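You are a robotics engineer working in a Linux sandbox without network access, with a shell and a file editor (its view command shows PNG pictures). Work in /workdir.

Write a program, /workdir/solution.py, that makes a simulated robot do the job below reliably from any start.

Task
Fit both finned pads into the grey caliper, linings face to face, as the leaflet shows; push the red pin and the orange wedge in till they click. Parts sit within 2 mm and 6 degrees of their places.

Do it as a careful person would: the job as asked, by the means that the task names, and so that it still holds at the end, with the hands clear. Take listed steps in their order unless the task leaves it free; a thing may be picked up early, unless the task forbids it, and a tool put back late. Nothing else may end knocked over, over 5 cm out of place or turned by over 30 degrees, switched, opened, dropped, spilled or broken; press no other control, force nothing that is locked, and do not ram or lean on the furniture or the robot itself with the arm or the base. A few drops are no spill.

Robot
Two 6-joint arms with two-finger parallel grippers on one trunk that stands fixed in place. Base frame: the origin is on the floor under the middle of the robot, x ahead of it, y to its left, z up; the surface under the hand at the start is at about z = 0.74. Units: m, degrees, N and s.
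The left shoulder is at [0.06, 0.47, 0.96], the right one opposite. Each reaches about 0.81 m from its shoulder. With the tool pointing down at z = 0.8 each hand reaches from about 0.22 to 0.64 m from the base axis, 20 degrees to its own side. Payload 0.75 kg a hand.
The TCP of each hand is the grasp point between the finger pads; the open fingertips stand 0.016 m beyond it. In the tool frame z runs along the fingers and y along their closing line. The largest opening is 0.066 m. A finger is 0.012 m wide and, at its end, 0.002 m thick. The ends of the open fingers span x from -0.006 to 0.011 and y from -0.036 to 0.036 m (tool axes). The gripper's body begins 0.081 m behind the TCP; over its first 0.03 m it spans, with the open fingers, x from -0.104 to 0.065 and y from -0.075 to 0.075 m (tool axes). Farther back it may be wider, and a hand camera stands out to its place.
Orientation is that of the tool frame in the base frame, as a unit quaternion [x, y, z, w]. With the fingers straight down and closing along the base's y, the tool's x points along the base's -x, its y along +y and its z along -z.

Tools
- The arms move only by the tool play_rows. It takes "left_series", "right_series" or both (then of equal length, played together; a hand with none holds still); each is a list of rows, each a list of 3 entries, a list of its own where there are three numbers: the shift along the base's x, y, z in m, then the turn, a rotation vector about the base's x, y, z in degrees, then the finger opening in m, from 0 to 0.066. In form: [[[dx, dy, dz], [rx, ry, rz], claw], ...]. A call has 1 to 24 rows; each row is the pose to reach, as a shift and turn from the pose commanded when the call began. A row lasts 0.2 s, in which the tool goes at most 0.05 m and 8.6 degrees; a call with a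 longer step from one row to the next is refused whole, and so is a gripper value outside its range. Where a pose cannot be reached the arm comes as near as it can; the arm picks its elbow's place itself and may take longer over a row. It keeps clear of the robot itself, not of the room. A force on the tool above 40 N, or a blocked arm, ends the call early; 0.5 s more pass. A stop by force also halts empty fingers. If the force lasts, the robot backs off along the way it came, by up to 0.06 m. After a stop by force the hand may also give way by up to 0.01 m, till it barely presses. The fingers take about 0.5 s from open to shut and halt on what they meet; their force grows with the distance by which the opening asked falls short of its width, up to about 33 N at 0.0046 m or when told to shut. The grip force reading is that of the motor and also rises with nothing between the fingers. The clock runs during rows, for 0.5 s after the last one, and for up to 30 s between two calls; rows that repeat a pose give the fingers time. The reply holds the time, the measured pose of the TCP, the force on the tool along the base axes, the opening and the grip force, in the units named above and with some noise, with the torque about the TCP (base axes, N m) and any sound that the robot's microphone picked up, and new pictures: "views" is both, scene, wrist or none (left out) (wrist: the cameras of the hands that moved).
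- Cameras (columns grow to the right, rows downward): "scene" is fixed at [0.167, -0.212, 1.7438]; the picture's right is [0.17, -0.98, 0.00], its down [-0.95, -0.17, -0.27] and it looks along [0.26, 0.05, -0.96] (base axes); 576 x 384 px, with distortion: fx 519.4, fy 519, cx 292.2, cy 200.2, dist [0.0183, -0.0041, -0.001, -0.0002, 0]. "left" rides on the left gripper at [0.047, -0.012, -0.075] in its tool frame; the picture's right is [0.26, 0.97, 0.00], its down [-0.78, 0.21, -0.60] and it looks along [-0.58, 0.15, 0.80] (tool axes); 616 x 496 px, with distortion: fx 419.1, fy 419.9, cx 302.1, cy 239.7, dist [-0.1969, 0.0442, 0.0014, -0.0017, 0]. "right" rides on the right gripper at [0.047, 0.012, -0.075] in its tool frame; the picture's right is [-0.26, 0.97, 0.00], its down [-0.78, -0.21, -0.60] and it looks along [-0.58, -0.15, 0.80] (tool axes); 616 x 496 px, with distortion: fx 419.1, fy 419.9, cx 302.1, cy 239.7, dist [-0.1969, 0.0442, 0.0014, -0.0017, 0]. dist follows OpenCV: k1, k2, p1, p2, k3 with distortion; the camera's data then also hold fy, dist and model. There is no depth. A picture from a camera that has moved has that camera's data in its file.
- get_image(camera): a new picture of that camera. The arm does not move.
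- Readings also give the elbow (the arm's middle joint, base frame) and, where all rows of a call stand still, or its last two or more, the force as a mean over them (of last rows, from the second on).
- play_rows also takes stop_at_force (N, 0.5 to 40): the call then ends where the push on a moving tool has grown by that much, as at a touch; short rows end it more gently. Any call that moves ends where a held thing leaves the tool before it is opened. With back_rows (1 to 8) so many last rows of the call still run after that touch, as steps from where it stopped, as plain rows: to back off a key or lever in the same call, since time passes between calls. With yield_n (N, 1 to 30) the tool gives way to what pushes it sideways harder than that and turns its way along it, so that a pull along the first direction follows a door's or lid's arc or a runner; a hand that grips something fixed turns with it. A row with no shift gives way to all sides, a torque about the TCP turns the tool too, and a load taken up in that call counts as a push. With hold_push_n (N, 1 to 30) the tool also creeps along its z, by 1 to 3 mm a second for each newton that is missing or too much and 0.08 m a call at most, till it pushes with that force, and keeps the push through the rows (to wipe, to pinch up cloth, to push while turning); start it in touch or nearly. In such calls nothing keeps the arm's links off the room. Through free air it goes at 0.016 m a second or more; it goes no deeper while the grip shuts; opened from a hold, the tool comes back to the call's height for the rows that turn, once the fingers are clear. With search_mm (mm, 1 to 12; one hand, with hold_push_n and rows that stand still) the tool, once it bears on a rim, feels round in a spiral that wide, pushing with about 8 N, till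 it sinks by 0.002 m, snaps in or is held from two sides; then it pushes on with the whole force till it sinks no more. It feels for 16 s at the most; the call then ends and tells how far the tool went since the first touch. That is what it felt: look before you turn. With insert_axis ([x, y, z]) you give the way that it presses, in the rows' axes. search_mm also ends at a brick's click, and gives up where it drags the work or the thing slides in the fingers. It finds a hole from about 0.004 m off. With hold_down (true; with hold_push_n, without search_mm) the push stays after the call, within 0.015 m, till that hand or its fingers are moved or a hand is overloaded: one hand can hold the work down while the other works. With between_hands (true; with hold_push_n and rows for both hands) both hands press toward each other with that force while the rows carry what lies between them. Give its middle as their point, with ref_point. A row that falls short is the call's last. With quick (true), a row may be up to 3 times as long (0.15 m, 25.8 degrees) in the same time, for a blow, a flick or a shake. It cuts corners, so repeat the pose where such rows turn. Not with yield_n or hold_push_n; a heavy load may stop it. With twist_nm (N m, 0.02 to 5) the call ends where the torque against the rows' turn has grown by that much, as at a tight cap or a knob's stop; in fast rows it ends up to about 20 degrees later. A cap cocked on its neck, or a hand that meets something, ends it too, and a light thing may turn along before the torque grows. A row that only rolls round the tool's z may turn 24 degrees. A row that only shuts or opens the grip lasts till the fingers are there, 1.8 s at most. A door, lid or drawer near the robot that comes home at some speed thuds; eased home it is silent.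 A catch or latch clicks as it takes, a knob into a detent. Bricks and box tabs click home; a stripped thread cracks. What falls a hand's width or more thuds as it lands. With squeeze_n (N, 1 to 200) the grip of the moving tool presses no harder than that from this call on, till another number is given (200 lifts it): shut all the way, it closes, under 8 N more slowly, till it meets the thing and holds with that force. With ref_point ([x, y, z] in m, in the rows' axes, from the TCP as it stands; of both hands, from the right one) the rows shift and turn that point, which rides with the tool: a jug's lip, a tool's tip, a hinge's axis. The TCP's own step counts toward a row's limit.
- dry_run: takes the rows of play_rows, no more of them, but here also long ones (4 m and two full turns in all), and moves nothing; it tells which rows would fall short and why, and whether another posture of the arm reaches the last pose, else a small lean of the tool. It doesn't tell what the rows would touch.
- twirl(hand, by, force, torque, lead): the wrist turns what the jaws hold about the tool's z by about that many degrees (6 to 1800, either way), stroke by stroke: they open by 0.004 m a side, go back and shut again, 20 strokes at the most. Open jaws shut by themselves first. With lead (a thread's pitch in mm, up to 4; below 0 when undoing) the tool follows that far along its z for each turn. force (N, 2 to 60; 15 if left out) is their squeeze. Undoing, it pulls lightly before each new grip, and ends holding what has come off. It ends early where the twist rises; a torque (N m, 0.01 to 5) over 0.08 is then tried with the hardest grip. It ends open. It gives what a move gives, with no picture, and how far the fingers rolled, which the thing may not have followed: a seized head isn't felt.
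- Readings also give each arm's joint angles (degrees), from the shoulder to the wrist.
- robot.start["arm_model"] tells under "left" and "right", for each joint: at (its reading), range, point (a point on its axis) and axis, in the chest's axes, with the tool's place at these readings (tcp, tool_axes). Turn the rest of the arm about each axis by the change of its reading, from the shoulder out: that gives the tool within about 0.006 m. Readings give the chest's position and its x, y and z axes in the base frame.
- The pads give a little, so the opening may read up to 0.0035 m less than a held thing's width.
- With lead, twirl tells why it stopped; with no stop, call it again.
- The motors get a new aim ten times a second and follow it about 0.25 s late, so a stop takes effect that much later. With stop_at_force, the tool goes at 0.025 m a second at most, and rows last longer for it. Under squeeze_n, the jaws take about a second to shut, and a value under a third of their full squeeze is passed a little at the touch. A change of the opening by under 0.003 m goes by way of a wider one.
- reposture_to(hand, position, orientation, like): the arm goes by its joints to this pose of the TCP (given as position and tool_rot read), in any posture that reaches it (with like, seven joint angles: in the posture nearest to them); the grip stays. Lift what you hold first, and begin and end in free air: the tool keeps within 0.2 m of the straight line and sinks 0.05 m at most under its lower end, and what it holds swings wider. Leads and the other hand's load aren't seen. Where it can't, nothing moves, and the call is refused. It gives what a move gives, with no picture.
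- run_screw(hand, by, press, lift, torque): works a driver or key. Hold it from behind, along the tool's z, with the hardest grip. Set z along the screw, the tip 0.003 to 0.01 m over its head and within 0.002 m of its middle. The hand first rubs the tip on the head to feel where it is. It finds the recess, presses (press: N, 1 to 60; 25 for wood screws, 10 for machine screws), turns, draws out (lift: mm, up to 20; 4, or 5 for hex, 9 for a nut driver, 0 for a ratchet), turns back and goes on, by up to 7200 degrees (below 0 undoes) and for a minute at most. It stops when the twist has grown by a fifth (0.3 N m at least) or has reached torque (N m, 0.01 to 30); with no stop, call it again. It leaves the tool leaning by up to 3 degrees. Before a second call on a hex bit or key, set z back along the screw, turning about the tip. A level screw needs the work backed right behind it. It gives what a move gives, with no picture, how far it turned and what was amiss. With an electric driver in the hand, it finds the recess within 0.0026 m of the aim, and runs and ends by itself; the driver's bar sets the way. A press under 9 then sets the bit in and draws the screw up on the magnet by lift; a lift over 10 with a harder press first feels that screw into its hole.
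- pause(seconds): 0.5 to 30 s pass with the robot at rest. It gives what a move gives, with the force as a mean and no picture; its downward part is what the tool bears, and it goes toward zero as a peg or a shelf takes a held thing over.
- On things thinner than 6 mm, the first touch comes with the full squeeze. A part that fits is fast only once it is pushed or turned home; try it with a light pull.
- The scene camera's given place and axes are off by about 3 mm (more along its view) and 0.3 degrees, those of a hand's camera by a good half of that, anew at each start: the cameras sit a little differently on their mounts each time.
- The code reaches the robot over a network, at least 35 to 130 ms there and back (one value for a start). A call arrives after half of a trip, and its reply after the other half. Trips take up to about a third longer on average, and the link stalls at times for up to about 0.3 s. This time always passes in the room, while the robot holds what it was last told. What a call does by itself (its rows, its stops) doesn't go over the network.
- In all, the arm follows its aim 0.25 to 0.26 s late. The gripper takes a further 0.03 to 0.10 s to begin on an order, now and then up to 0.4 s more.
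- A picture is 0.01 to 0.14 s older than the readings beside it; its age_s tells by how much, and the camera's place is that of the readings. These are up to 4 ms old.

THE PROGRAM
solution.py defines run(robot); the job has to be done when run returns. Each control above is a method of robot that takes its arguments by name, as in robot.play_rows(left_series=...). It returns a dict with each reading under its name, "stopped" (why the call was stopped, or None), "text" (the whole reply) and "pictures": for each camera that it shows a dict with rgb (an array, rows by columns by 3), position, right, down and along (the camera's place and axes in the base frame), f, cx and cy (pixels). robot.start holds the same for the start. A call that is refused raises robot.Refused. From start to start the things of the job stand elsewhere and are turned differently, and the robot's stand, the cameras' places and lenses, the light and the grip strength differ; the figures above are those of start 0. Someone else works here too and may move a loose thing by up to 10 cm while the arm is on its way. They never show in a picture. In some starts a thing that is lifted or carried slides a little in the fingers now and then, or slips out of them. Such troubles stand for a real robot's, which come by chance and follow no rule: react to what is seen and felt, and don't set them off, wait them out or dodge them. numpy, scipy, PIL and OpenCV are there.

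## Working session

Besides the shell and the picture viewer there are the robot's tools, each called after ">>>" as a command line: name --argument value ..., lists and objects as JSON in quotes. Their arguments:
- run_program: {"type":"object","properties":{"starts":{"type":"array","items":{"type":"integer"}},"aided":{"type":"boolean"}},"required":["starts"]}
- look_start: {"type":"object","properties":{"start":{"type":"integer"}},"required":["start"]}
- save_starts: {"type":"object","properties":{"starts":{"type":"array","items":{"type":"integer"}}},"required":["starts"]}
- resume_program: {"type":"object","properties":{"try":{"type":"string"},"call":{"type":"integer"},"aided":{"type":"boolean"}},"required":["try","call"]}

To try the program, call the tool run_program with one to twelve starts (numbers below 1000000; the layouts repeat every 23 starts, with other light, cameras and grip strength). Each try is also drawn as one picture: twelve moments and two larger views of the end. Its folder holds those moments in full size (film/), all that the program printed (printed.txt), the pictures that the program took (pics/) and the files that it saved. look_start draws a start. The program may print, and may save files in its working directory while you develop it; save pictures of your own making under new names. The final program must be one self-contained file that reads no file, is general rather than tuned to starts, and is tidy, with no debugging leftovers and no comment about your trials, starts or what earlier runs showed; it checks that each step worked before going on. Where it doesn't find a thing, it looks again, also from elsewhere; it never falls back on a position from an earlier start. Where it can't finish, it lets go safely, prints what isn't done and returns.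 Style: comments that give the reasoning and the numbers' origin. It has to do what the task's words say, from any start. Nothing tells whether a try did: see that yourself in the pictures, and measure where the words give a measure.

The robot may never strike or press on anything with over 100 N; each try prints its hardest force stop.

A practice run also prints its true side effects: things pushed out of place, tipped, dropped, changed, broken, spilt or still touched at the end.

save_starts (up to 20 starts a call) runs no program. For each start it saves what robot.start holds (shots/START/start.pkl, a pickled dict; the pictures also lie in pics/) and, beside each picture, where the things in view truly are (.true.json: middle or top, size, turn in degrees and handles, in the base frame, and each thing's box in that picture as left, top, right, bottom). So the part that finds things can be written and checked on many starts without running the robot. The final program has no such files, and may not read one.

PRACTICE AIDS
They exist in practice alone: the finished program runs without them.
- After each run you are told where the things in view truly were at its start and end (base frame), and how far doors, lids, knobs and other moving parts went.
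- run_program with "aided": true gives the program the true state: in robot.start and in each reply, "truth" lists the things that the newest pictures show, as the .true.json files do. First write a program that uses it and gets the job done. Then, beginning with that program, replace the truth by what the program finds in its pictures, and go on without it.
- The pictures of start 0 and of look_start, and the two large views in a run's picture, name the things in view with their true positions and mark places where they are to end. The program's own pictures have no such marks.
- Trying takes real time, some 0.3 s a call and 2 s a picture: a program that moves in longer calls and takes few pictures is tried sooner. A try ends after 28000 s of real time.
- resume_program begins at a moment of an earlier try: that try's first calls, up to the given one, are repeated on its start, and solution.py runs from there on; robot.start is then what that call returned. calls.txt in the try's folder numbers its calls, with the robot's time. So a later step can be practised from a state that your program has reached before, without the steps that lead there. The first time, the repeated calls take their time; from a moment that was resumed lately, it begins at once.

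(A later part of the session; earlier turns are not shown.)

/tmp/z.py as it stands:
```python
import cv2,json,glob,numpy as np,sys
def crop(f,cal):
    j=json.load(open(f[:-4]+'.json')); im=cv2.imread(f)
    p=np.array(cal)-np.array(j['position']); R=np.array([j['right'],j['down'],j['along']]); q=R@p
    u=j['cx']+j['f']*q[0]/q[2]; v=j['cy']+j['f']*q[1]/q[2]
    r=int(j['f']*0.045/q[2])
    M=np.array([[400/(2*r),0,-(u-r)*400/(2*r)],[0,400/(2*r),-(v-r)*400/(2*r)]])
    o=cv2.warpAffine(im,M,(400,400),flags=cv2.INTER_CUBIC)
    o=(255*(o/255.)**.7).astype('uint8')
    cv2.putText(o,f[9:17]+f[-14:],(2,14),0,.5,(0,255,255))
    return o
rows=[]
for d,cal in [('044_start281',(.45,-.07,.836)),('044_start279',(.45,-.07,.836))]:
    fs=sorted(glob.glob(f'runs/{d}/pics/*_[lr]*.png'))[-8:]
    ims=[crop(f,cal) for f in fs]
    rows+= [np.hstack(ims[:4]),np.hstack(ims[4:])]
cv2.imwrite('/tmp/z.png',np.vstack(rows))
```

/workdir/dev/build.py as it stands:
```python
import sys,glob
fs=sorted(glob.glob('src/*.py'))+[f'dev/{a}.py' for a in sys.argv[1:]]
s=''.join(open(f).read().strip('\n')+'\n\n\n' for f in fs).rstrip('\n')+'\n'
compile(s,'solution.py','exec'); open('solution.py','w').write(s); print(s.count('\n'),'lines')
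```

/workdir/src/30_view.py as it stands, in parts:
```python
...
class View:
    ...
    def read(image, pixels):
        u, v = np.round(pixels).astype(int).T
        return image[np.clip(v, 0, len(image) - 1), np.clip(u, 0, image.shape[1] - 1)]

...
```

```bash
cd /workdir && sed -i "s/\[('044_start281',(.45,-.07,.836)),('044_start279',(.45,-.07,.836))\]/[('046_start296',(.45,-.12,.836)),('046_start298',(.5,.13,.836))]/" /tmp/z.py && python3 /tmp/z.py; cat runs/046_start298/printed.txt; ls runs/046_start298/pics/*.png | wc -l; ls runs/046_start298/pics/*scene.png
```

```text
Trouble: the wedge is not to be found.
Both pads, the pin and the wedge are fitted.
136
runs/046_start298/pics/000_scene.png
```

View /tmp/z.png

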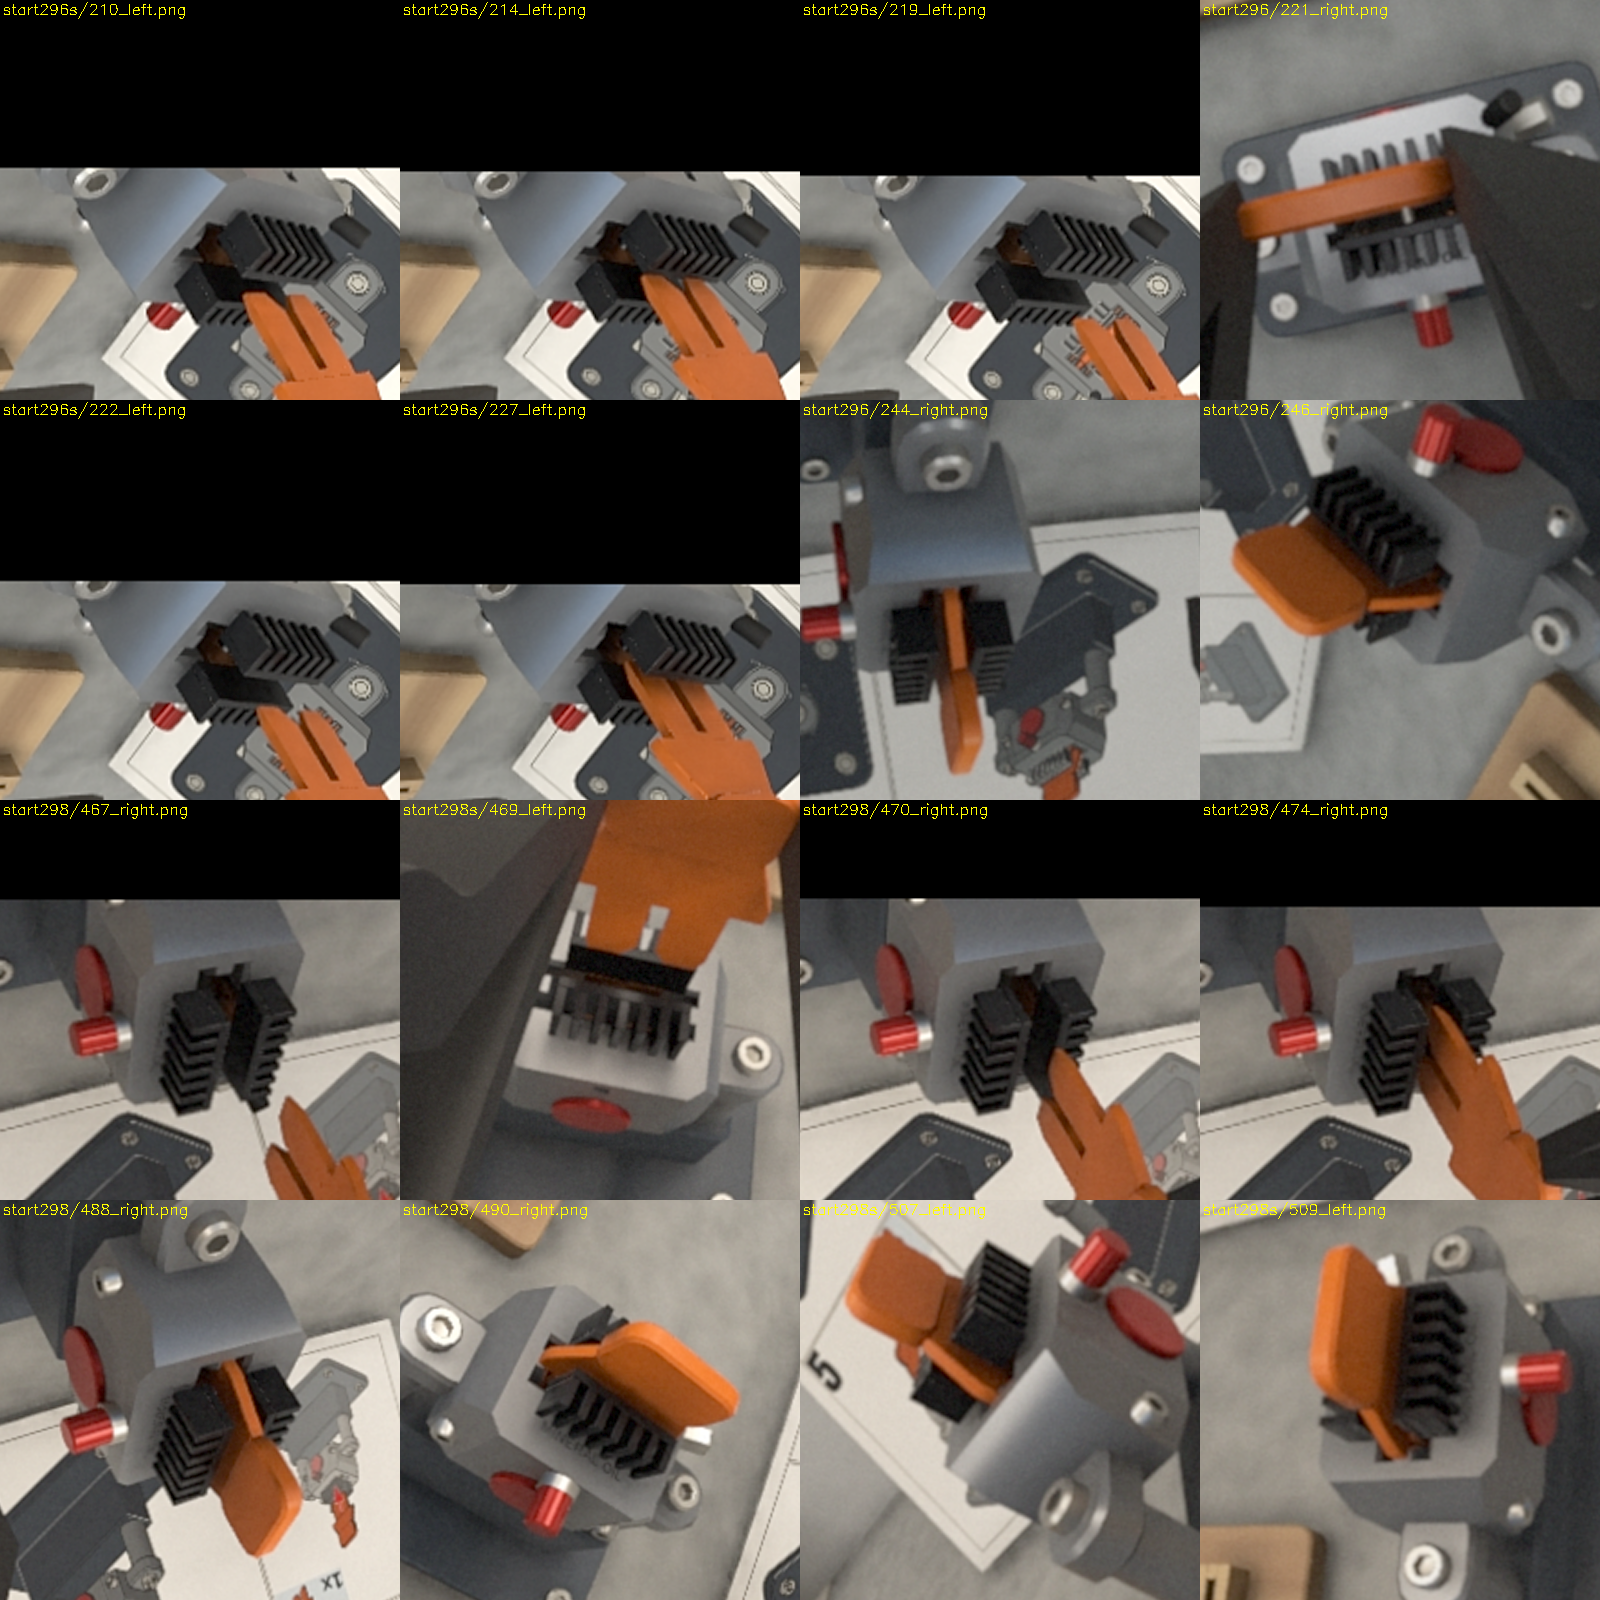

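View /workdir/runs/046_start298/film.png

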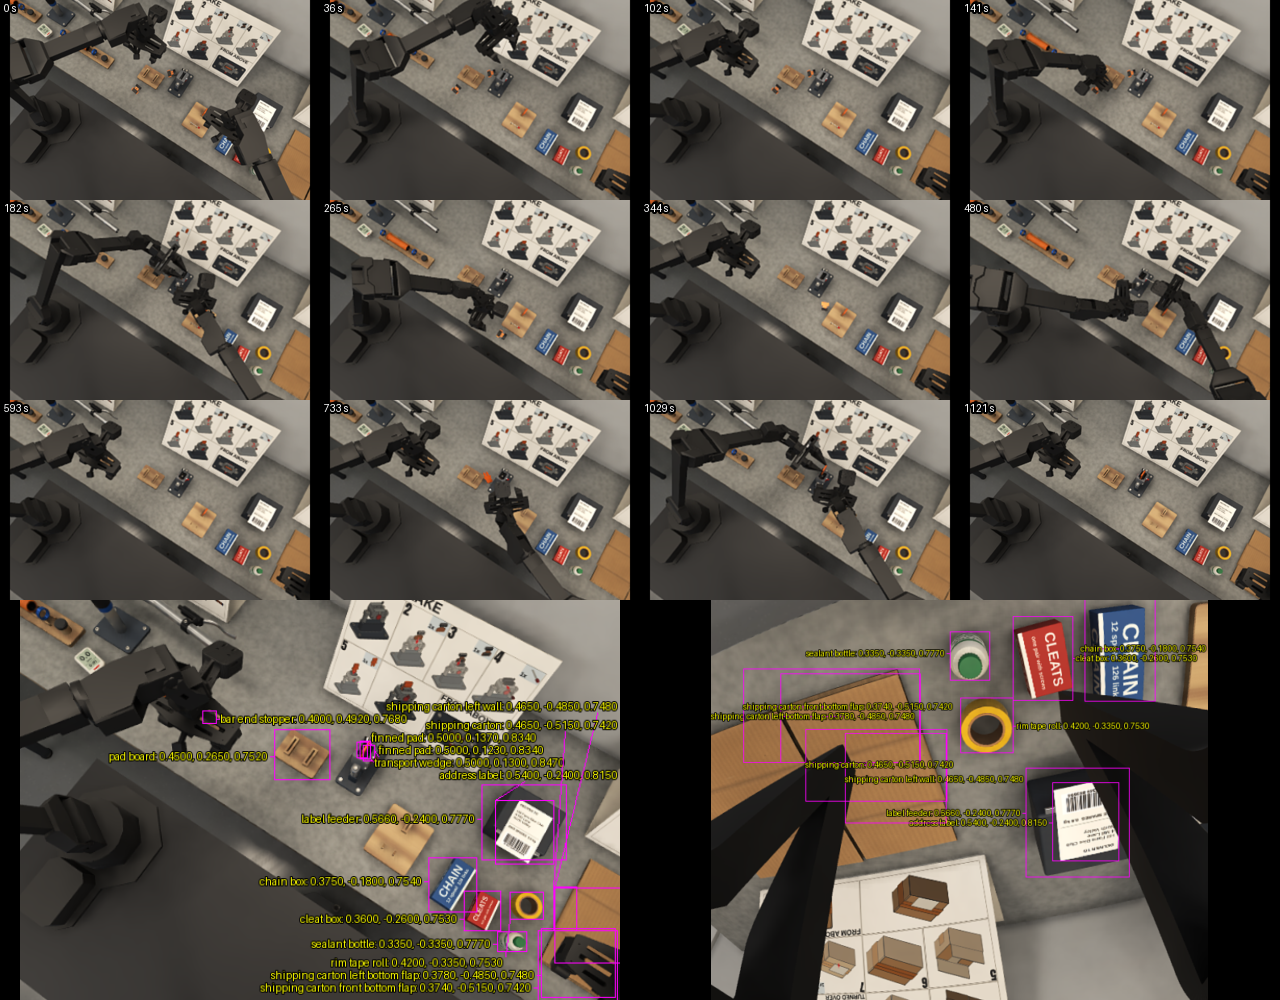

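```bash
cd /workdir && awk '$2>520 && $2<800' runs/046_start298/calls.txt | awk '{printf "%s:%s:%s ", $1,$2,substr($4,1,4)}'; echo; ls runs/046_start298/pics/*.png | xargs -n1 basename | tr '\n' ' '; cat runs/046_start298/pics/488_right.json
```

```text
211:521.2:play 212:522.9:play 213:524.5:play 214:525.3:play 215:526.5:play 216:528.9:play 217:534.2:play 218:536.7:play 219:537.5:play 220:541.1:play 221:545.7:play 222:546.6:play 223:552.2:play 224:555.6:play 225:557.7:play 226:559.5:play 227:561.2:play 228:563.0:play 229:564.7:play 230:566.5:play 231:568.2:play 232:570.0:play 233:571.8:play 234:573.5:play 235:575.3:play 236:577.0:play 237:577.8:play 238:580.1:play 239:585.6:play 240:588.6:play 241:589.3:play 242:593.1:play 243:597.8:play 244:598.6:play 245:602.8:play 246:603.6:play 247:609.2:play 248:612.2:play 249:613.0:play 250:621.3:play 251:622.1:play 252:625.0:play 253:626.0:play 254:628.1:play 255:629.2:play 256:632.0:play 257:632.9:play 258:635.6:play 259:636.4:play 260:641.3:play 261:642.0:play 262:644.4:play 263:646.1:play 264:647.9:play 265:648.6:play 266:649.9:play 267:651.9:play 268:653.6:play 269:655.4:play 270:657.3:play 271:659.1:play 272:661.4:play 273:662.2:play 274:664.2:play 275:666.0:play 276:667.5:play 277:668.3:play 278:669.0:play 279:671.2:play 280:671.9:play 281:673.2:play 282:675.1:play 283:677.2:play 284:678.0:play 285:680.0:play 286:681.8:play 287:682.5:play 288:683.3:play 289:685.6:play 290:686.3:play 291:687.7:play 292:689.9:play 293:692.0:play 294:692.9:play 295:694.9:play 296:696.6:play 297:698.4:play 298:699.2:play 299:700.0:play 300:702.2:play 301:703.0:play 302:704.2:play 303:706.8:play 304:708.5:play 305:710.7:play 306:711.4:play 307:713.5:play 308:715.2:play 309:717.0:play 310:718.7:play 311:720.5:play 312:722.2:play 313:724.0:play 314:725.0:play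 315:726.2:play 316:728.6:play 317:732.6:play 318:734.8:play 319:735.5:play 320:739.7:play 321:740.4:play 322:745.4:play 323:746.1:play 324:747.7:play 325:748.5:play 326:750.1:play 327:750.8:play 328:753.2:play 329:755.0:play 330:755.9:play 331:757.5:play 332:758.3:play 333:759.9:play 334:760.6:play 335:764.4:play 336:765.3:play 337:770.1:play 338:770.8:play 339:776.2:play 340:778.1:play 341:782.5:play 342:783.3:play 343:786.6:play 344:787.3:play 
000_left.png 000_right.png 000_scene.png 004_right.png 007_right.png 009_right.png 013_left.png 015_left.png 018_left.png 021_left.png 024_left.png 026_left.png 031_right.png 033_right.png 038_right.png 042_left.png 045_left.png 048_left.png 050_left.png 054_left.png 056_left.png 062_left.png 066_left.png 069_right.png 071_left.png 072_right.png 078_right.png 089_right.png 091_right.png 095_left.png 097_left.png 101_left.png 104_left.png 109_left.png 117_left.png 121_left.png 125_right.png 127_right.png 131_right.png 142_left.png 145_right.png 149_left.png 151_left.png 161_left.png 164_left.png 166_right.png 169_left.png 170_right.png 173_right.png 184_left.png 186_left.png 189_right.png 192_right.png 195_right.png 198_right.png 202_right.png 205_right.png 207_left.png 209_right.png 210_left.png 220_left.png 225_left.png 227_right.png 228_left.png 234_left.png 255_left.png 258_right.png 278_left.png 282_right.png 284_right.png 287_left.png 289_left.png 292_left.png 296_left.png 298_left.png 300_right.png 304_left.png 305_right.png 313_right.png 318_right.png 320_left.png 321_right.png 324_right.png 328_right.png 330_left.png 331_right.png 334_right.png 340_right.png 342_left.png 343_right.png 347_right.png 361_right.png 363_right.png 365_right.png 367_right.png 369_right.png 372_left.png 374_left.png 376_left.png 378_left.png 380_left.png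 385_right.png 387_right.png 389_right.png 392_right.png 396_left.png 400_right.png 403_right.png 405_right.png 407_right.png 410_left.png 413_left.png 415_left.png 417_left.png 419_left.png 423_right.png 425_right.png 430_left.png 433_left.png 435_left.png 437_left.png 441_left.png 450_left.png 452_left.png 455_left.png 457_left.png 461_left.png 464_left.png 467_right.png 469_left.png 470_right.png 474_right.png 488_right.png 490_right.png 507_left.png 509_left.png {"position": [0.3639, 0.0557, 0.9162], "right": [-0.2591, 0.849, 0.4605], "down": [0.3751, -0.351, 0.858], "along": [0.8901, 0.395, -0.2275], "f": 419.1, "cx": 302.1, "cy": 239.7, "fy": 419.9, "dist": [-0.1969, 0.0442, 0.0014, -0.0017, 0], "model": "radial", "age_s": 0.05}
```

```bash
cd /workdir && cat src/80_job*
```

```text
# ---------------------------------------------------------------- the job


class Seat:
    """Where a part belongs, in the caliper's axes, and how it gets there."""

    def __init__(self, name, parts, point, turns, way, mouth, releases):
        self.name, self.parts, self.point, self.way = name, parts, np.array(point, float), way
        self.turns = turns  # the turns in which the part may sit there
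        self.mouth = mouth  # how far short of its seat the part first meets the caliper
        self.releases = releases  # how far short of it the fingers may let go; plans keep the last in reserve
        self.shape = parts[0].shape
        self.part = None  # the part that is known to sit there
        self.tried = False  # whether a part has been brought there, and so may have fallen in
        self.presses = 0  # how often the part in it has been pressed; after two it has to come out
        self.views = []  # the last pictures that showed nothing there
        along = self.shape.corners @ way
        self.nose = along.max() * way
        self.tail = self.shape.corners[along < along.min() + 0.01].mean(0)

    def at(self, R, short=0):
        return pose(R, self.point - short * self.way)


class Planner(Hands):
    """Chooses the part, arm and grip for a seat."""

    def seat_cost(self, arm, seat, R, tool):
        """The strain of bringing a part, held with the tool at this pose in its axes, to its seat."""
        tools = [self.caliper.at @ seat.at(R, short) @ tool for short in (seat.mouth + 12, seat.releases[0])]
        # Strain counts for more here than elsewhere: a stretched arm lands up to 4 mm astray.
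        return 2.5 * max(arm.cost(T) for T in tools) + 2 * tools[0][2, 1] ** 2

    def best_turn(self, arm, seat, tool):
        return min(((self.seat_cost(arm, seat, R, tool), R) for R in seat.turns), key=lambda option: option[0])

    def release(self, part, seat, R, tool, width):
        """How far short of the seat the fingers have to let go; as a last resort they may graze."""
        obstacles = self.obstacles(part)
        for short in seat.releases:
            T, spare = self.caliper.at @ seat.at(R, short) @ tool, 0.7 * (short < seat.releases[-1])
            if all(self.room(T, opening, obstacles, 2) > spare for opening in (width, width + 8)):
                return short
        return np.inf

    def plan(self, parts, seat):
        """Which part to take, with which arm and grip, and where to put it down first, if anywhere."""
        fitting = [(grip.cost + self.best_turn(arm, seat, grip.square)[0], arm, grip)
                   for arm in self.arms for grip in FITTING_GRIPS[seat.shape]]
        fitting = sorted((option for option in fitting if option[0] < np.inf), key=lambda option: option[0])

        @functools.cache
        def early(arm, grip):
            _, R = self.best_turn(arm, seat, grip.square)
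            short = max(self.release(parts[0], seat, R, tool, grip.width) for tool in (grip.square, grip.tool))
            return short / 10 if short < seat.releases[-1] else np.inf

        best, cost = cheapest([(cost + self.reach_cost(arm, part.at, grip), part, arm, grip, None)
                               for part in parts for cost, arm, grip in fitting],
                              lambda part, arm, grip, _: self.way_in(part, part.at, grip)[1] + early(arm, grip))
        least = cheapest(fitting, early)[1]
        for tilts, part in itertools.product(WAYS_DOWN[seat.shape], parts):
            # A second grip is a second chance to fumble, and toppling a third.
            fumble = 4 + 2 * (tilts[0] != tilts[1])
            if cost > least + fumble + 1:
                relay, more = self.plan_relay(part, tilts, fitting, early)
                if more + fumble < cost:
                    best, cost = [part, *relay[:3]], more + fumble
        return best

    def plan_relay(self, part, tilts, fitting, early):
        """The best arm, grip and pose to put a part down so that one of the fitting grips can then take it."""
        def off_bench(tilt, height, tool, opening):
            T = self.caliper.at @ shift(height * Z) @ stances(part.shape, [tilt], [0])[0]
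            return self.room(T @ tool, opening, [self.bench], 2) > 1

        def rescue(arm, grip):
            fits = off_bench(tilts[0], 5, grip.square, grip.width + 8)
            return self.way_in(part, part.at, grip)[1] if fits else np.inf

        @functools.cache
        def retakes(k):
            return [(cost + self.reach_cost(arm, lying[k], grip), arm, grip) for cost, arm, grip in steep]

        def detour(k):
            """Failing that, it can be put down once more; lying crosswise it is the easiest to get at."""
            return 12 + 4 * abs(lying[k][0, 2])

        def bound(k):
            return min([detour(k)] + [cost for cost, *_ in retakes(k)])

        @functools.cache
        def retake(k):
            _, cost = cheapest(retakes(k), lambda arm, grip: early(arm, grip) + self.way_in(part, lying[k], grip)[1])
            return min(cost, detour(k))

        def tightness(arm, grip, T, k):
            cost = self.drop(part, T, grip.square, grip.width) / 5
            return cost if cost == np.inf else cost + retake(k) - bound(k)

        put, lying = (self.free_places(part, stances(part.shape, [tilt], range(0, 360, 20))) for tilt in tilts)
        steep = [(cost, arm, grip) for cost, arm, grip in fitting
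                 if off_bench(tilts[1], 0, grip.at(grip.depths[-1]), grip.width + 5)][:10]
        rescues = [(grip.cost + self.reach_cost(arm, part.at, grip), arm, grip)
                   for grip in RESCUE_GRIPS[part.shape] for arm in self.arms]
        return cheapest([(cost + self.reach_cost(arm, T, grip) + bound(k), arm, grip, T, k)
                         for cost, arm, grip in itertools.islice(ranked(rescues, rescue), 10)
                         for k, T in enumerate(put)], tightness)


class Job(Planner):
    """Fits the parts in the leaflet's order."""

    def __init__(self, robot):
        super().__init__(robot)
        # The seats follow from the shapes: the pads' holes and the pin lie on the bushing's axis, and
        # the wedge's shoulders on the caliper's top. A pad falls home once its plate is in the pocket.
        drops, rolls = (4, 7, 10, 13, 16), [ry(a) for a in sorted(range(-60, 61, 12), key=abs)]
        self.seats = [Seat("first pad", self.pads, (0, -4.55, 75.2), [rz(0)], -Z, 26, drops),
                      Seat("second pad", self.pads, (0, 4.55, 75.2), [rz(180)], -Z, 26, drops),
                      Seat("pin", [self.pin], (0, -31.9, 96.9), rolls, Y, 40, (0, 4, 20, 23)),
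                      Seat("wedge", [self.wedge], (0, 0, 79.6), [rz(0), rz(180)], -Z, 35, (0, 3, 8, 11))]

    def offset(self, part, seat):
        """How far a part is short of its seat, how far its nose is off the way there, and its slant."""
        T = inv(self.caliper.at) @ part.at
        nose = place(T, seat.nose) - seat.point - seat.nose
        slant = max(angle(T[:3, :3] @ seat.way, seat.way), min(angle(T[:3, 1], R[:, 1]) for R in seat.turns))
        return -nose @ seat.way, norm(np.cross(nose, seat.way)), slant

    def entered(self, part, seat):
        """Whether it is 3 mm in or more."""
        short, aside, slant = self.offset(part, seat)
        # The other pocket lies 9 mm aside; the pin's point jams if it misses the bore, of radius 2 mm.
        astray = aside > (2 if part is self.pin else 3.5) or slant > 15
        return part.known and part in seat.parts and -5 < short < seat.mouth - 3 and not astray

    def withdraw(self, arm, seat):
        """Free the held part from the caliper or from where it lies; the wedge's holder is 13 mm deep."""
        short, aside, _ = self.offset(self.load(arm), seat)
        if aside < 15 and -20 < short < seat.mouth + 10:
            way = -self.caliper.at[:3, :3] @ seat.way
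            self.shove(arm, shift((seat.mouth + 10 - short) * way) @ arm.at, way)
        else:
            arm.follow(arm.line(shift(28 * Z) @ arm.at, 4, arm.nearest), force=0 * Z)
        self.check_hold(arm)
        if self.entered(self.load(arm), seat):
            raise Trouble(f"the {seat.name} does not come out")

    def insert(self, arm, seat):
        """Bring the held part into its seat while the other hand watches from the side, and let go."""
        part = self.load(arm)

        def tool(short):
            return self.caliper.at @ seat.at(R, short) @ inv(part.unknown.value)

        def release():
            hold = inv(part.unknown.value)
            short = self.release(part, seat, R, hold, part.grip.width)
            if short + self.seat_cost(arm, seat, R, hold) == np.inf or norm(gap(hold, part.grip.tool)[3:]) > 25:
                self.errand = arm, arm.q
                raise Trouble(f"the {seat.name} has slid too far in the fingers")
            return short

        def loosen(mm):
            self.check_hold(arm)
            part.loosen((mm, mm / 4, mm), (3 * mm, mm, mm), part.grip.point)

        self.watch(arm, part)
        _, R = self.best_turn(arm, seat, inv(part.unknown.value))
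        release()
        seat.tried, seat.presses = True, 0
        self.sounds.clear()
        self.travel(arm, arm.nearest(tool(seat.mouth + 20)))
        loosen(1.5)
        self.watch(arm, part)
        # The hand's own camera can't tell how the part has swung about the fingers' closing line.
        # A pad shows best from its copper back.
        views, y = [], np.sign(seat.point[1]) if part in self.pads else -arm.side
        while not (views and self.watch(arm.other, part, views[-1])):
            if len(views) == 3:
                raise Trouble(f"the {seat.name} is not to be seen in the fingers")
            views.append(self.look_at(part, 185, [arm.other], views, [-1, 0.4 * y, 0.35], [arm.at, tool(0)]))
        # A move lands about as far astray as the pocket has play: try lightly, look, and aim anew.
        for _ in range(7):
            release()
            arm.settle(tool(seat.mouth + 6), 2)
            loosen(0.4)
            self.watch(arm, part)
            self.watch(arm.other, part)
            release()
            arm.settle(tool(seat.mouth + 3), 0.7 + np.abs(seat.way + 0.4 * X))
            arm.glide(tool(seat.mouth - 6), 2, force=0 * Z)
            loosen(0.7)
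            if self.watch(arm.other, part) and self.entered(part, seat):
                break
            self.withdraw(arm, seat)
            loosen(2)
            self.watch(arm.other, part)
        else:
            raise Trouble(f"the {seat.name} does not enter the caliper")
        self.shove(arm, tool(release() or -5), self.caliper.at[:3, :3] @ seat.way)
        part.put(self.caliper.at @ seat.at(R, max(self.offset(part, seat)[0], 0)), 0.3, 0.7, self.caliper)
        self.let_go(arm)

    def shove(self, arm, goal, way):
        """Work the tool along a way to a pose, pushing 3 N harder at each stall. Ends at a click.

        The arm is ten times stiffer along itself than across: merely aiming ahead would push
        aslant, and jam the pin in its bore."""
        force, steer, fast = 0, 0 * way, self.clicked()
        for _ in range(40):
            short = gap(goal, arm.at)[:3] @ way
            if short < 1.5 or force > 18 or self.clicked() > fast:
                break
            with contextlib.suppress(Stopped):
                arm.glide(shift(min(3.5 - short, 0) * way) @ goal, 1.5, force * way + steer)
            self.check_hold(arm)
            miss = gap(goal, arm.at)[:3]
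            gone = short - miss @ way
            force = max(force + 3 * (gone < min(short, 3.5) / 2) - 2 * (gone > 4), 0)
            # A blocked tool also strays from its line; up to 2 N for each mm bring it back.
            steer = 0.6 * steer + 0.8 * np.clip(miss - (miss @ way) * way, -1.5, 1.5) * (force > 0)
        arm.rest()

    def clicked(self):
        """Whether a catch has taken, and not let go again, since the present part was brought."""
        return bool(self.sounds) and self.sounds[-1] != "pop"

    def measure(self, part, seat):
        """Look from two sides whether a part is in its seat, and how deep."""
        if not part.known:
            part.put(self.caliper.at @ seat.at(seat.turns[0]), 1, 1)
        views, y = [], 1 if seat.point[1] > 0 else -1
        for side in ([-1, 0.4 * y, 0.35], [-0.4, y, 0.9]):
            views.append(self.look_at(part, 170, self.arms, seat.views, side))
            self.see(views[-1], self.caliper)

        def score(T):
            doubt = part.doubt(T, 0.7, play)
            return np.mean([Fit(view, part.shape, T, doubt, 3 * play, self.others(part)).score for view in views])

        play = 2 if part in self.pads else 1  # degrees by which it rocks in its seat
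        T = max((self.caliper.at @ seat.at(seat.turns[0], short) for short in range(0, seat.mouth, 2)), key=score)
        part.put(T, 0.4 + np.abs(seat.way), play, self.caliper)
        if score(T) < self.FAINT or not any([self.see(view, part) for view in views]):
            part.holder, part.known, seat.views = None, False, views
        return part.known

    def press(self, part, seat):
        """Push a part that sits proud home with the leading corner of the shut fingertips."""
        tail, way = seat.point + part.unknown.value[:3, :3] @ seat.tail, self.caliper.at[:3, :3] @ seat.way
        back = shift(-(self.offset(part, seat)[0] + 5) * way)
        options = []
        for arm, yaw, lean in itertools.product(self.arms, range(-60, 61, 20), (-50, -35, -20, 20, 35, 50)):
            axes = rz(yaw) @ leaning(lean)
            home = self.caliper.at @ pose(axes, tail) @ shift(-TIPS - 5 * np.sign(axes[:, 0] @ seat.way) * X)
            cost = max(arm.cost(T) for T in (home, back @ home))
            options.append((cost + angle(axes[:, 2], seat.way) / 30, arm, home))

        def hindrance(_, home):
            rooms = self.room(home, 0, self.obstacles(part), 2), self.room(back @ home, 0, self.obstacles(), 5) - 3
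            return 0 if min(rooms) > 0.7 else np.inf

        best, _ = cheapest(options, hindrance)
        if not best:
            raise Trouble(f"no hand can press the {seat.name} home")
        arm, home = best
        arm.opening = 0
        self.travel(arm, arm.nearest(back @ home @ shift(-25 * Z)))
        arm.settle(back @ home)
        self.shove(arm, shift(5 * way) @ home, way)
        arm.glide(shift(-8 * way) @ arm.at @ shift(-25 * Z), force=0 * Z)

    def find(self, seat):
        """The part that is in the seat, or else those that could go there, as close looks confirm them."""
        others = [other for other in self.seats if other is not seat]
        parts = [part for part in seat.parts if not any(self.entered(part, other) for other in others)]
        for part in sorted(parts, key=lambda part: not part.known):
            if self.entered(part, seat) or seat.tried and not part.known:
                if self.measure(part, seat):
                    return [part]
                break
        if not all(thing.known and not thing.lost for thing in parts + self.boards):
            self.survey()
        parts = [part for part in parts if part.known and self.inspect(part)]
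        if not parts:
            raise Trouble(f"the {seat.name} is not to be found")
        return parts

    def attempt(self, seat):
        """See how things stand, and take the next step towards filling a seat."""
        parts = self.find(seat)
        part = max(parts, key=lambda part: self.entered(part, seat))
        if self.entered(part, seat):
            # A catch that two hard presses can't make click, with the part in place, has taken unheard.
            if self.offset(part, seat)[0] < 1.5 and (seat.shape is PAD or self.clicked() or seat.presses > 1):
                seat.part = part
                return
            seat.presses += 1
            if seat.presses == 2 and part is self.pin:
                self.seats[0].part = self.seats[1].part = None  # a pad that sits proud would block it
            if seat.presses <= 2:
                return self.press(part, seat)
        plan = self.plan(parts, seat)
        if not plan:
            return self.slide(parts)
        part, arm, grip, stopover = plan
        self.take(part, arm, grip)
        self.withdraw(arm, seat)
        if stopover is None:
            self.insert(arm, seat)
        else:
            self.lay_down(arm, stopover)

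    def recover(self, seat):
        """Get both hands empty and clear of the work; a part that has entered its seat stays there."""
        for arm in sorted(self.arms, key=lambda arm: not self.load(arm)):
            for last in (False, False, True):
                with self.trying():
                    part = self.load(arm)
                    if part and (last or self.entered(part, seat) and seat.presses <= 2):
                        part.put(part.at, 2, 4)
                        self.let_go(arm)
                    elif part:
                        self.withdraw(arm, seat)
                        self.lay_down(arm)
                    elif self.room(arm.at, arm.width, self.obstacles(), 12) < 12:
                        self.let_go(arm)
                    break

    def work(self):
        """Fill the seats in order; a plain job takes ten attempts, which leaves thirty for troubles."""
        for arm in sorted(self.arms, key=lambda arm: -arm.side * arm.at[1, 3]):
            arm.assign(arm.parked)
        for _ in range(40):
            seat = next((seat for seat in self.seats if not seat.part), None)
            if not seat:
                break
            with self.trying():
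                self.attempt(seat)
            self.recover(seat)
        for arm in self.arms:
            with self.trying():
                self.travel(arm, arm.parked)


def run(robot):
    """Do the job, and say what is left undone."""
    job = Job(robot)
    job.work()
    missing = [seat.name for seat in job.seats if not seat.part]
    print(f"Not fitted: {', '.join(missing)}." if missing else "Both pads, the pin and the wedge are fitted.")
```

```bash
cd /workdir && cat > /tmp/z2.py <<'E'
exec(open('/tmp/z.py').read().split('rows=[]')[0].replace('0.045','0.06'))
fs=[f for f in sorted(glob.glob('runs/046_start298/pics/*_[lr]*.png')) if 296<=int(f.split('/')[-1][:3])<=363]
ims=[cv2.resize(crop(f,(.5,.13,.86)),(320,320),interpolation=cv2.INTER_AREA) for f in fs]
while len(ims)%5: ims.append(0*ims[0])
cv2.imwrite('/tmp/z.png',np.vstack([np.hstack(ims[i:i+5]) for i in range(0,len(ims),5)]))
E
python3 /tmp/z2.py
```

```text
(no output)
```

View /tmp/z.png

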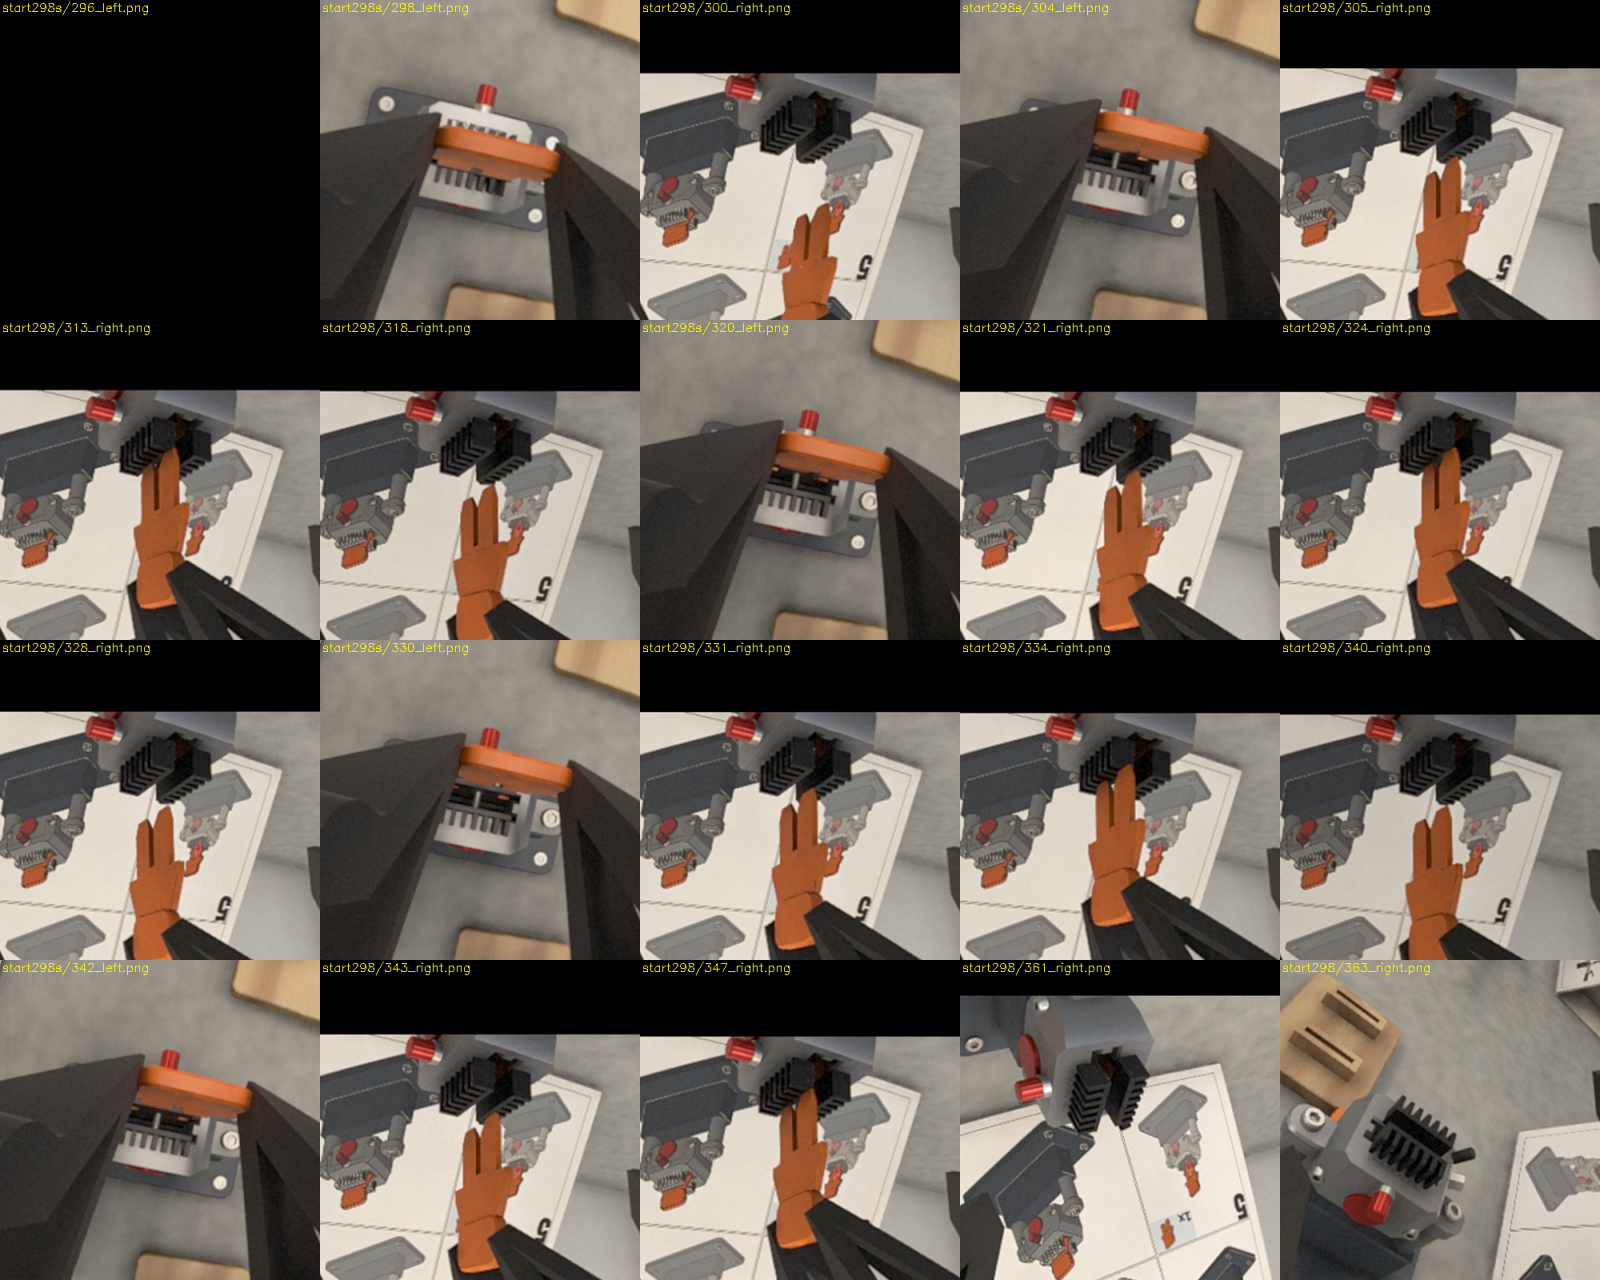

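```bash
cd /workdir && cat src/70_hands* && python3 dev/build.py hooks
```

```text
# ---------------------------------------------------------------- taking and laying down

STAND_OFF = 40  # from so far back along the fingers the camera has a part in full view


def leaning(lean):
    """Tool axes that close along x and lean from straight down towards y, the camera uppermost."""
    return rx(-lean) @ rz(-90 if lean > 0 else 90) @ rx(180)


class Grip:
    """The tool's axes in a part's, round a point of the part that the tips pass by one of the depths.

    A skew about the tool's x helps to get at a part, but the fingers may then square it up."""

    def __init__(self, point, width, axes, skew, depths, cost):
        self.point, self.width, self.depths, self.cost = np.array(point, float), width, depths, cost
        self.square, self.tool = (pose(axes @ rx(a), point) @ shift(depths[0] * Z - TIPS) for a in (0, skew))

    def at(self, depth):
        return self.tool @ shift((depth - self.depths[0]) * Z)


# A pad is fitted by the ends of its fins and the wedge by the edges of its tab: both then hang in
# the camera's sight between the fingers. The pin is held by its head. The cheapest leans are those
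# at which the wrist is at ease over the caliper.
FITTING_GRIPS = {
    PAD: [Grip((0, -3.3, 33.2), 28, leaning(side * lean), skew, (2.6, 1.3, 0),
               ((lean - 60) / 30) ** 2 + abs(skew) / 4)
          for side in (1, -1) for lean in range(20, 101, 8) for skew in (0, 6, -6, 11, -11)],
    PIN: [Grip((0, 4, 0), 8, ry(roll) @ leaning(-lean) @ rz(180), 0, (1.5, 0.3, -0.8),
               ((lean - 38) / 15) ** 2 + (roll / 25) ** 2)
          for lean in range(10, 53, 7) for roll in (0, 15, -15, 30, -30)],
    WEDGE: [Grip((0, 0, 47), 27.6, leaning(side * lean), skew, (3, 1, -0.7),
                 ((lean - 45) / 20) ** 2 + abs(skew) / 5)
            for side in (1, -1) for lean in range(10, 91, 8) for skew in (0, 6, -6, 11, -11, 16, -16)],
}

# Grips that only serve to get a part out of a tight spot: at any lean, with the camera on either
# side, from end to end too, and a pad also by the ends of its plate.
LEANS = [(lean, skew, flip) for lean in range(-60, 61, 10) for skew in (0, 8, -8, 15, -15) for flip in (0, 180)]


def any_way(point, width, uprights, depths, cost):
    """Grips from all round each of the part's turns that stand for upright."""
    return [Grip(point, width, upright @ leaning(lean) @ rz(flip), skew, depths,
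                 cost + (lean / 40) ** 2 + (skew * width / 250) ** 2 + abs(skew) / 15)
            for upright in uprights for lean, skew, flip in LEANS]


RESCUE_GRIPS = {
    PAD: any_way((0, -3.3, 33.2), 28, (rx(-76), rx(96)), (2.6, 1.3, 0), 0)
    + any_way((0, 0, 9), 36, (rx(-76), rx(96)), (3, 2, 1), 2)
    + any_way((0, -3.3, 20), 39.5, (rx(-76) @ rz(90), rx(96) @ rz(90)), (2.4, 1.7, 1), 2),
    PIN: any_way((0, 4.5, 0), 8, [np.eye(3)], (2, 0.6, -0.8), 0),
    WEDGE: any_way((0, 0, 47), 27.6, (rx(-90), rx(0), rx(90)), (3, 1, -0.7), 0)
    + any_way((0, 0, 27.2), 54.4, (rx(-90) @ rz(90), rx(90) @ rz(90)), (0.7, -0.2, -1.1, -2), 2),
}

# The tilts at which a part may be let go over the bench, and at which it then lies. Stood on its
# edge, a pad topples from about 12 degrees on: so it can be turned over for the other arm. The
# wedge is left to topple from halfway where the hand's body would meet the bench before it lay flat.
WAYS_DOWN = {PAD: ((76, 76), (-96, -96), (-22, -96), (22, 76)),
             PIN: ((-3, -3),),
             WEDGE: ((88.5, 88.5), (-88.5, -88.5), (50, 88.5), (-50, -88.5))}


class Hands(Search):
    """Takes the small parts and lays them down."""

    @staticmethod
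    def reach_cost(arm, T, grip):
        """The strain of taking a part that lies at T."""
        cost = arm.cost(T @ grip.tool) if T[2] @ grip.tool[:, 2] < -0.3 else np.inf
        return cost if cost == np.inf else max(cost, arm.cost(T @ grip.tool @ shift(-STAND_OFF * Z)))

    def way_in(self, part, T, grip, spare=0.5):
        """The depth and opening at which the fingers best get round a part at T, and how tight that is."""
        bench, *rest = self.obstacles(part)

        def tightness(depth, opening):
            tool, room = T @ grip.at(depth), 5
            low = self.room(tool, opening, [bench], 0.5)
            # A skew lifts one finger; both must catch the part even if they land twice as high as settling allows.
            fingers = hand_bodies(shift((1.5 + spare) * Z) @ tool, grip.width - 3)[:2]
            if low < spare or any(apart(*finger, part.shape, T, 1) > 0 for finger in fingers):
                return np.inf
            for back, width in ((0, opening), (0, grip.width), (8, opening), (22, opening), (STAND_OFF, opening)):
                room = self.room(tool @ shift(-back * Z), width, rest, room)
                if room < spare:
                    return np.inf
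            return 3 / max(room, 0.5) - 0.6 + 10 * (0.5 - min(room, low))

        return cheapest([((grip.depths[0] - depth) / 2.5 + (5.5 - play) / 2, depth, grip.width + 2 * play)
                         for depth in grip.depths for play in (5.5, 2.5)], tightness)

    def take(self, part, arm, grip):
        """Close in on a part, looking twice on the way, and grip it."""
        arm.opening = max(grip.width + 11, 45)
        self.travel(arm, arm.nearest(part.at @ grip.tool @ shift(-STAND_OFF * Z)))
        part.loosen((1, 1, 0.2), 1)
        for back in (12, 0):
            part.known = bool(self.watch(arm, part))
            if not part.known:
                raise Trouble(f"the {part.name} is no longer where it was")
            if back and any(board.lost for board in self.boards):
                raise Trouble("a board is no longer where it was")
            way, _ = self.way_in(part, part.at, grip, spare=0)
            if not way:
                raise Trouble(f"there is no room for the fingers at the {part.name}")
            depth, arm.opening = way
            arm.settle(part.at @ grip.at(depth - back), 1 + back / 8)
        arm.grip(0)
        # The fingers centre it and square it up, but it may turn about their closing line.
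        part.put(part.at, 0.8, (6 if part is self.pin else 3, 2, 2), arm, grip.point)
        part.grip = grip
        self.check_hold(arm)

    def check_hold(self, arm):
        """The fingers' pads give by up to 3.5 mm; any narrower, and they hold nothing."""
        part = self.load(arm)
        if part and not part.grip.width - 4.5 < arm.width < part.grip.width + 4:
            part.holder, part.known = None, False
            raise Trouble(f"the {arm.name} hand does not hold the {part.name}")

    def openness(self, part, spots):
        """How far spots on the bench are from all but this part, and how handy they are for both arms."""
        _, *rest = self.obstacles(part)
        points = np.c_[spots[:, :2], np.full(len(spots), BENCH + 3)]
        free = np.min([shape.distance(place(inv(at), points)) for shape, at in rest], axis=0)
        free[spots[:, 0] < self.caliper.at[0, 3] - 210] = 0  # within 45 mm of the bench's edge
        return free, 5 * np.minimum(free, 50) - np.hypot(spots[:, 0] - 300, 1.5 * spots[:, 1])

    def free_places(self, part, poses=None):
        """Its stances, or these poses, at spots on the bench before the robot that are clear of everything."""
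        spots = box(np.arange(self.caliper.at[0, 3] - 205, 500, 20), range(-240, 241, 20), [BENCH])
        (free, handy), chosen = self.openness(part, spots), []
        for k in np.argsort(-handy):
            if free[k] > 0.5 * part.shape.size + 10 and all(norm(spots[k] - other) > 35 for other in chosen):
                chosen.append(spots[k])
        poses = poses or part.stances[::len(part.stances) // 30]
        return [shift(spot) @ T for spot in chosen[:12] for T in poses]

    def drop(self, part, T, tool, width):
        """From how high above T the fingers, at this pose in the part's axes, can let it go."""
        obstacles = self.obstacles(part)
        for height in (0.5, 2, 3.5, 5):
            at = shift(height * Z) @ T @ tool
            if self.room(at, width + 8, obstacles[:1], 1) > 0.5:
                free = all(self.room(at @ shift(-back * Z), width + 8, obstacles[1:], 4) > 3 for back in (0, 30))
                return height if free else np.inf
        return np.inf

    def lay_down(self, arm, wish=None):
        """Lay what the hand holds on the bench, as near to the wished pose as its hold allows."""
        part = self.load(arm)
        self.watch(arm, part)
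        tool, lying = inv(part.unknown.value), self.free_places(part) + ([] if wish is None else [wish])
        wish = part.at if wish is None else wish
        # Where the hand can't turn it flat, it is stood on the bench as it hangs.
        for places in (lying, self.free_places(part, grounded(part.shape, [part.at[:3, :3]], range(0, 360, 30)))):
            best, _ = cheapest([(arm.cost(T @ tool) + norm(gap(T, wish)) / 10, T) for T in places],
                               lambda T: self.drop(part, T, tool, arm.width))
            if best:
                break
        else:
            raise Trouble(f"there is nowhere to lay the {part.name} down")
        goal = shift(self.drop(part, best[0], tool, arm.width) * Z) @ best[0] @ tool
        self.travel(arm, arm.nearest(shift(25 * Z) @ goal))
        self.check_hold(arm)
        arm.settle(shift(6 * Z) @ goal, 2)
        arm.glide(goal, 2, force=0 * Z)
        part.put(best[0], 2, 4)
        self.let_go(arm)

    def slides(self, part):
        """Steps by which a part can slide into the open: the cost, the step, and where the tips begin."""
        _, *rest = self.obstacles(part)
        steps = np.array([length * rz(way) @ X for length in (25, 60, 100) for way in range(0, 360, 15)])
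        rim = (place(part.at, part.shape.probes) - part.middle) * [1, 1, 0]

        def room(step):
            return min(apart(part.shape, shift(step) @ part.at, *other, 3) for other in rest)

        least = room(0 * X) - 1
        for step, free, handy in zip(steps, *self.openness(part, part.middle + steps)):
            if free > 0 and all(room(t * step) > least for t in np.linspace(0.1, 1, 10)):
                way, aside = unit(step), np.cross(Z, unit(step))
                # Pushed off its middle it mostly turns, which may also be enough.
                for share in (0, 0.7, -0.7):
                    off = share * np.abs(rim @ aside).max()
                    met = rim[np.abs(rim @ aside - off) < 7]
                    yield 0.5 + 6 * abs(share) - handy / 40, step, ((met @ way).min(initial=20) - 7) * way + off * aside
                # The tips also catch in the groove between a pad's lining and its fins.
                if part in self.pads and abs(part.at[:3, 2] @ way) > 0.7:
                    yield -handy / 40, step, 0 * way

    def plan_slide(self, parts):
        """The part to slide, the arm, the tool's pose at the beginning and its step."""
        options = []
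        turns = [rz(yaw) @ leaning(lean) @ rz(roll)
                 for yaw in range(0, 360, 8) for lean in (15, 32, 45, 62) for roll in range(0, 360, 45)]
        for part in parts:
            slides = list(self.slides(part))
            for arm, R in itertools.product(self.arms, turns):
                T = pose(R, part.middle + 3 * Z) @ shift(-TIPS)
                cost = arm.cost(T) + angle(R[:, 2], -Z) / 30
                if cost < np.inf and self.room(T, 0, [self.bench], 1) > 0:
                    options += [(cost + more, part, arm, shift(start) @ T, step + 7 * unit(step))
                                for more, step, start in slides]

        def hindrance(part, arm, T, step):
            tools, rest = [shift(t * step) @ T for t in np.linspace(0, 1, 8)], self.obstacles(part)[1:]
            cost = arm.cost(tools[0]) + arm.cost(tools[-1])
            return cost if cost < np.inf and all(self.room(at, 0, rest, 3) > 2 for at in tools) else np.inf

        return cheapest(options, hindrance)[0]

    def slide(self, parts):
        """Sweep a part that no grip gets round over the bench, with the shut fingertips."""
        plan = self.plan_slide([part for part in parts if part.middle[2] < BENCH + 22])
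        if not plan:
            raise Trouble(f"no hand can take the {parts[0].name} as it lies")
        part, arm, T, step = plan
        arm.opening = 0
        self.travel(arm, arm.nearest(shift(25 * Z) @ T))
        for _ in range(4):
            T = shift(-self.room(T, 0, self.obstacles(), 5) * Z) @ T
        arm.settle(shift(4 * Z) @ T, 1.5)
        arm.glide(T, 2, -3 * Z)
        arm.failed.append(arm.q)  # should it take another sweep, that one is to differ
        part.put(shift(0.75 * step) @ part.at, 10, 15)  # it lags behind the tips
        arm.glide(shift(step) @ T, 4, -3 * Z)
        self.let_go(arm)

    @staticmethod
    def let_go(arm):
        """Open by 4 mm a side and draw the fingers back along themselves."""
        arm.grip(min(arm.width + 9, WIDE))
        arm.follow(arm.line(arm.at @ shift(-30 * Z), 5, arm.nearest), force=0 * Z)
2142 lines
```

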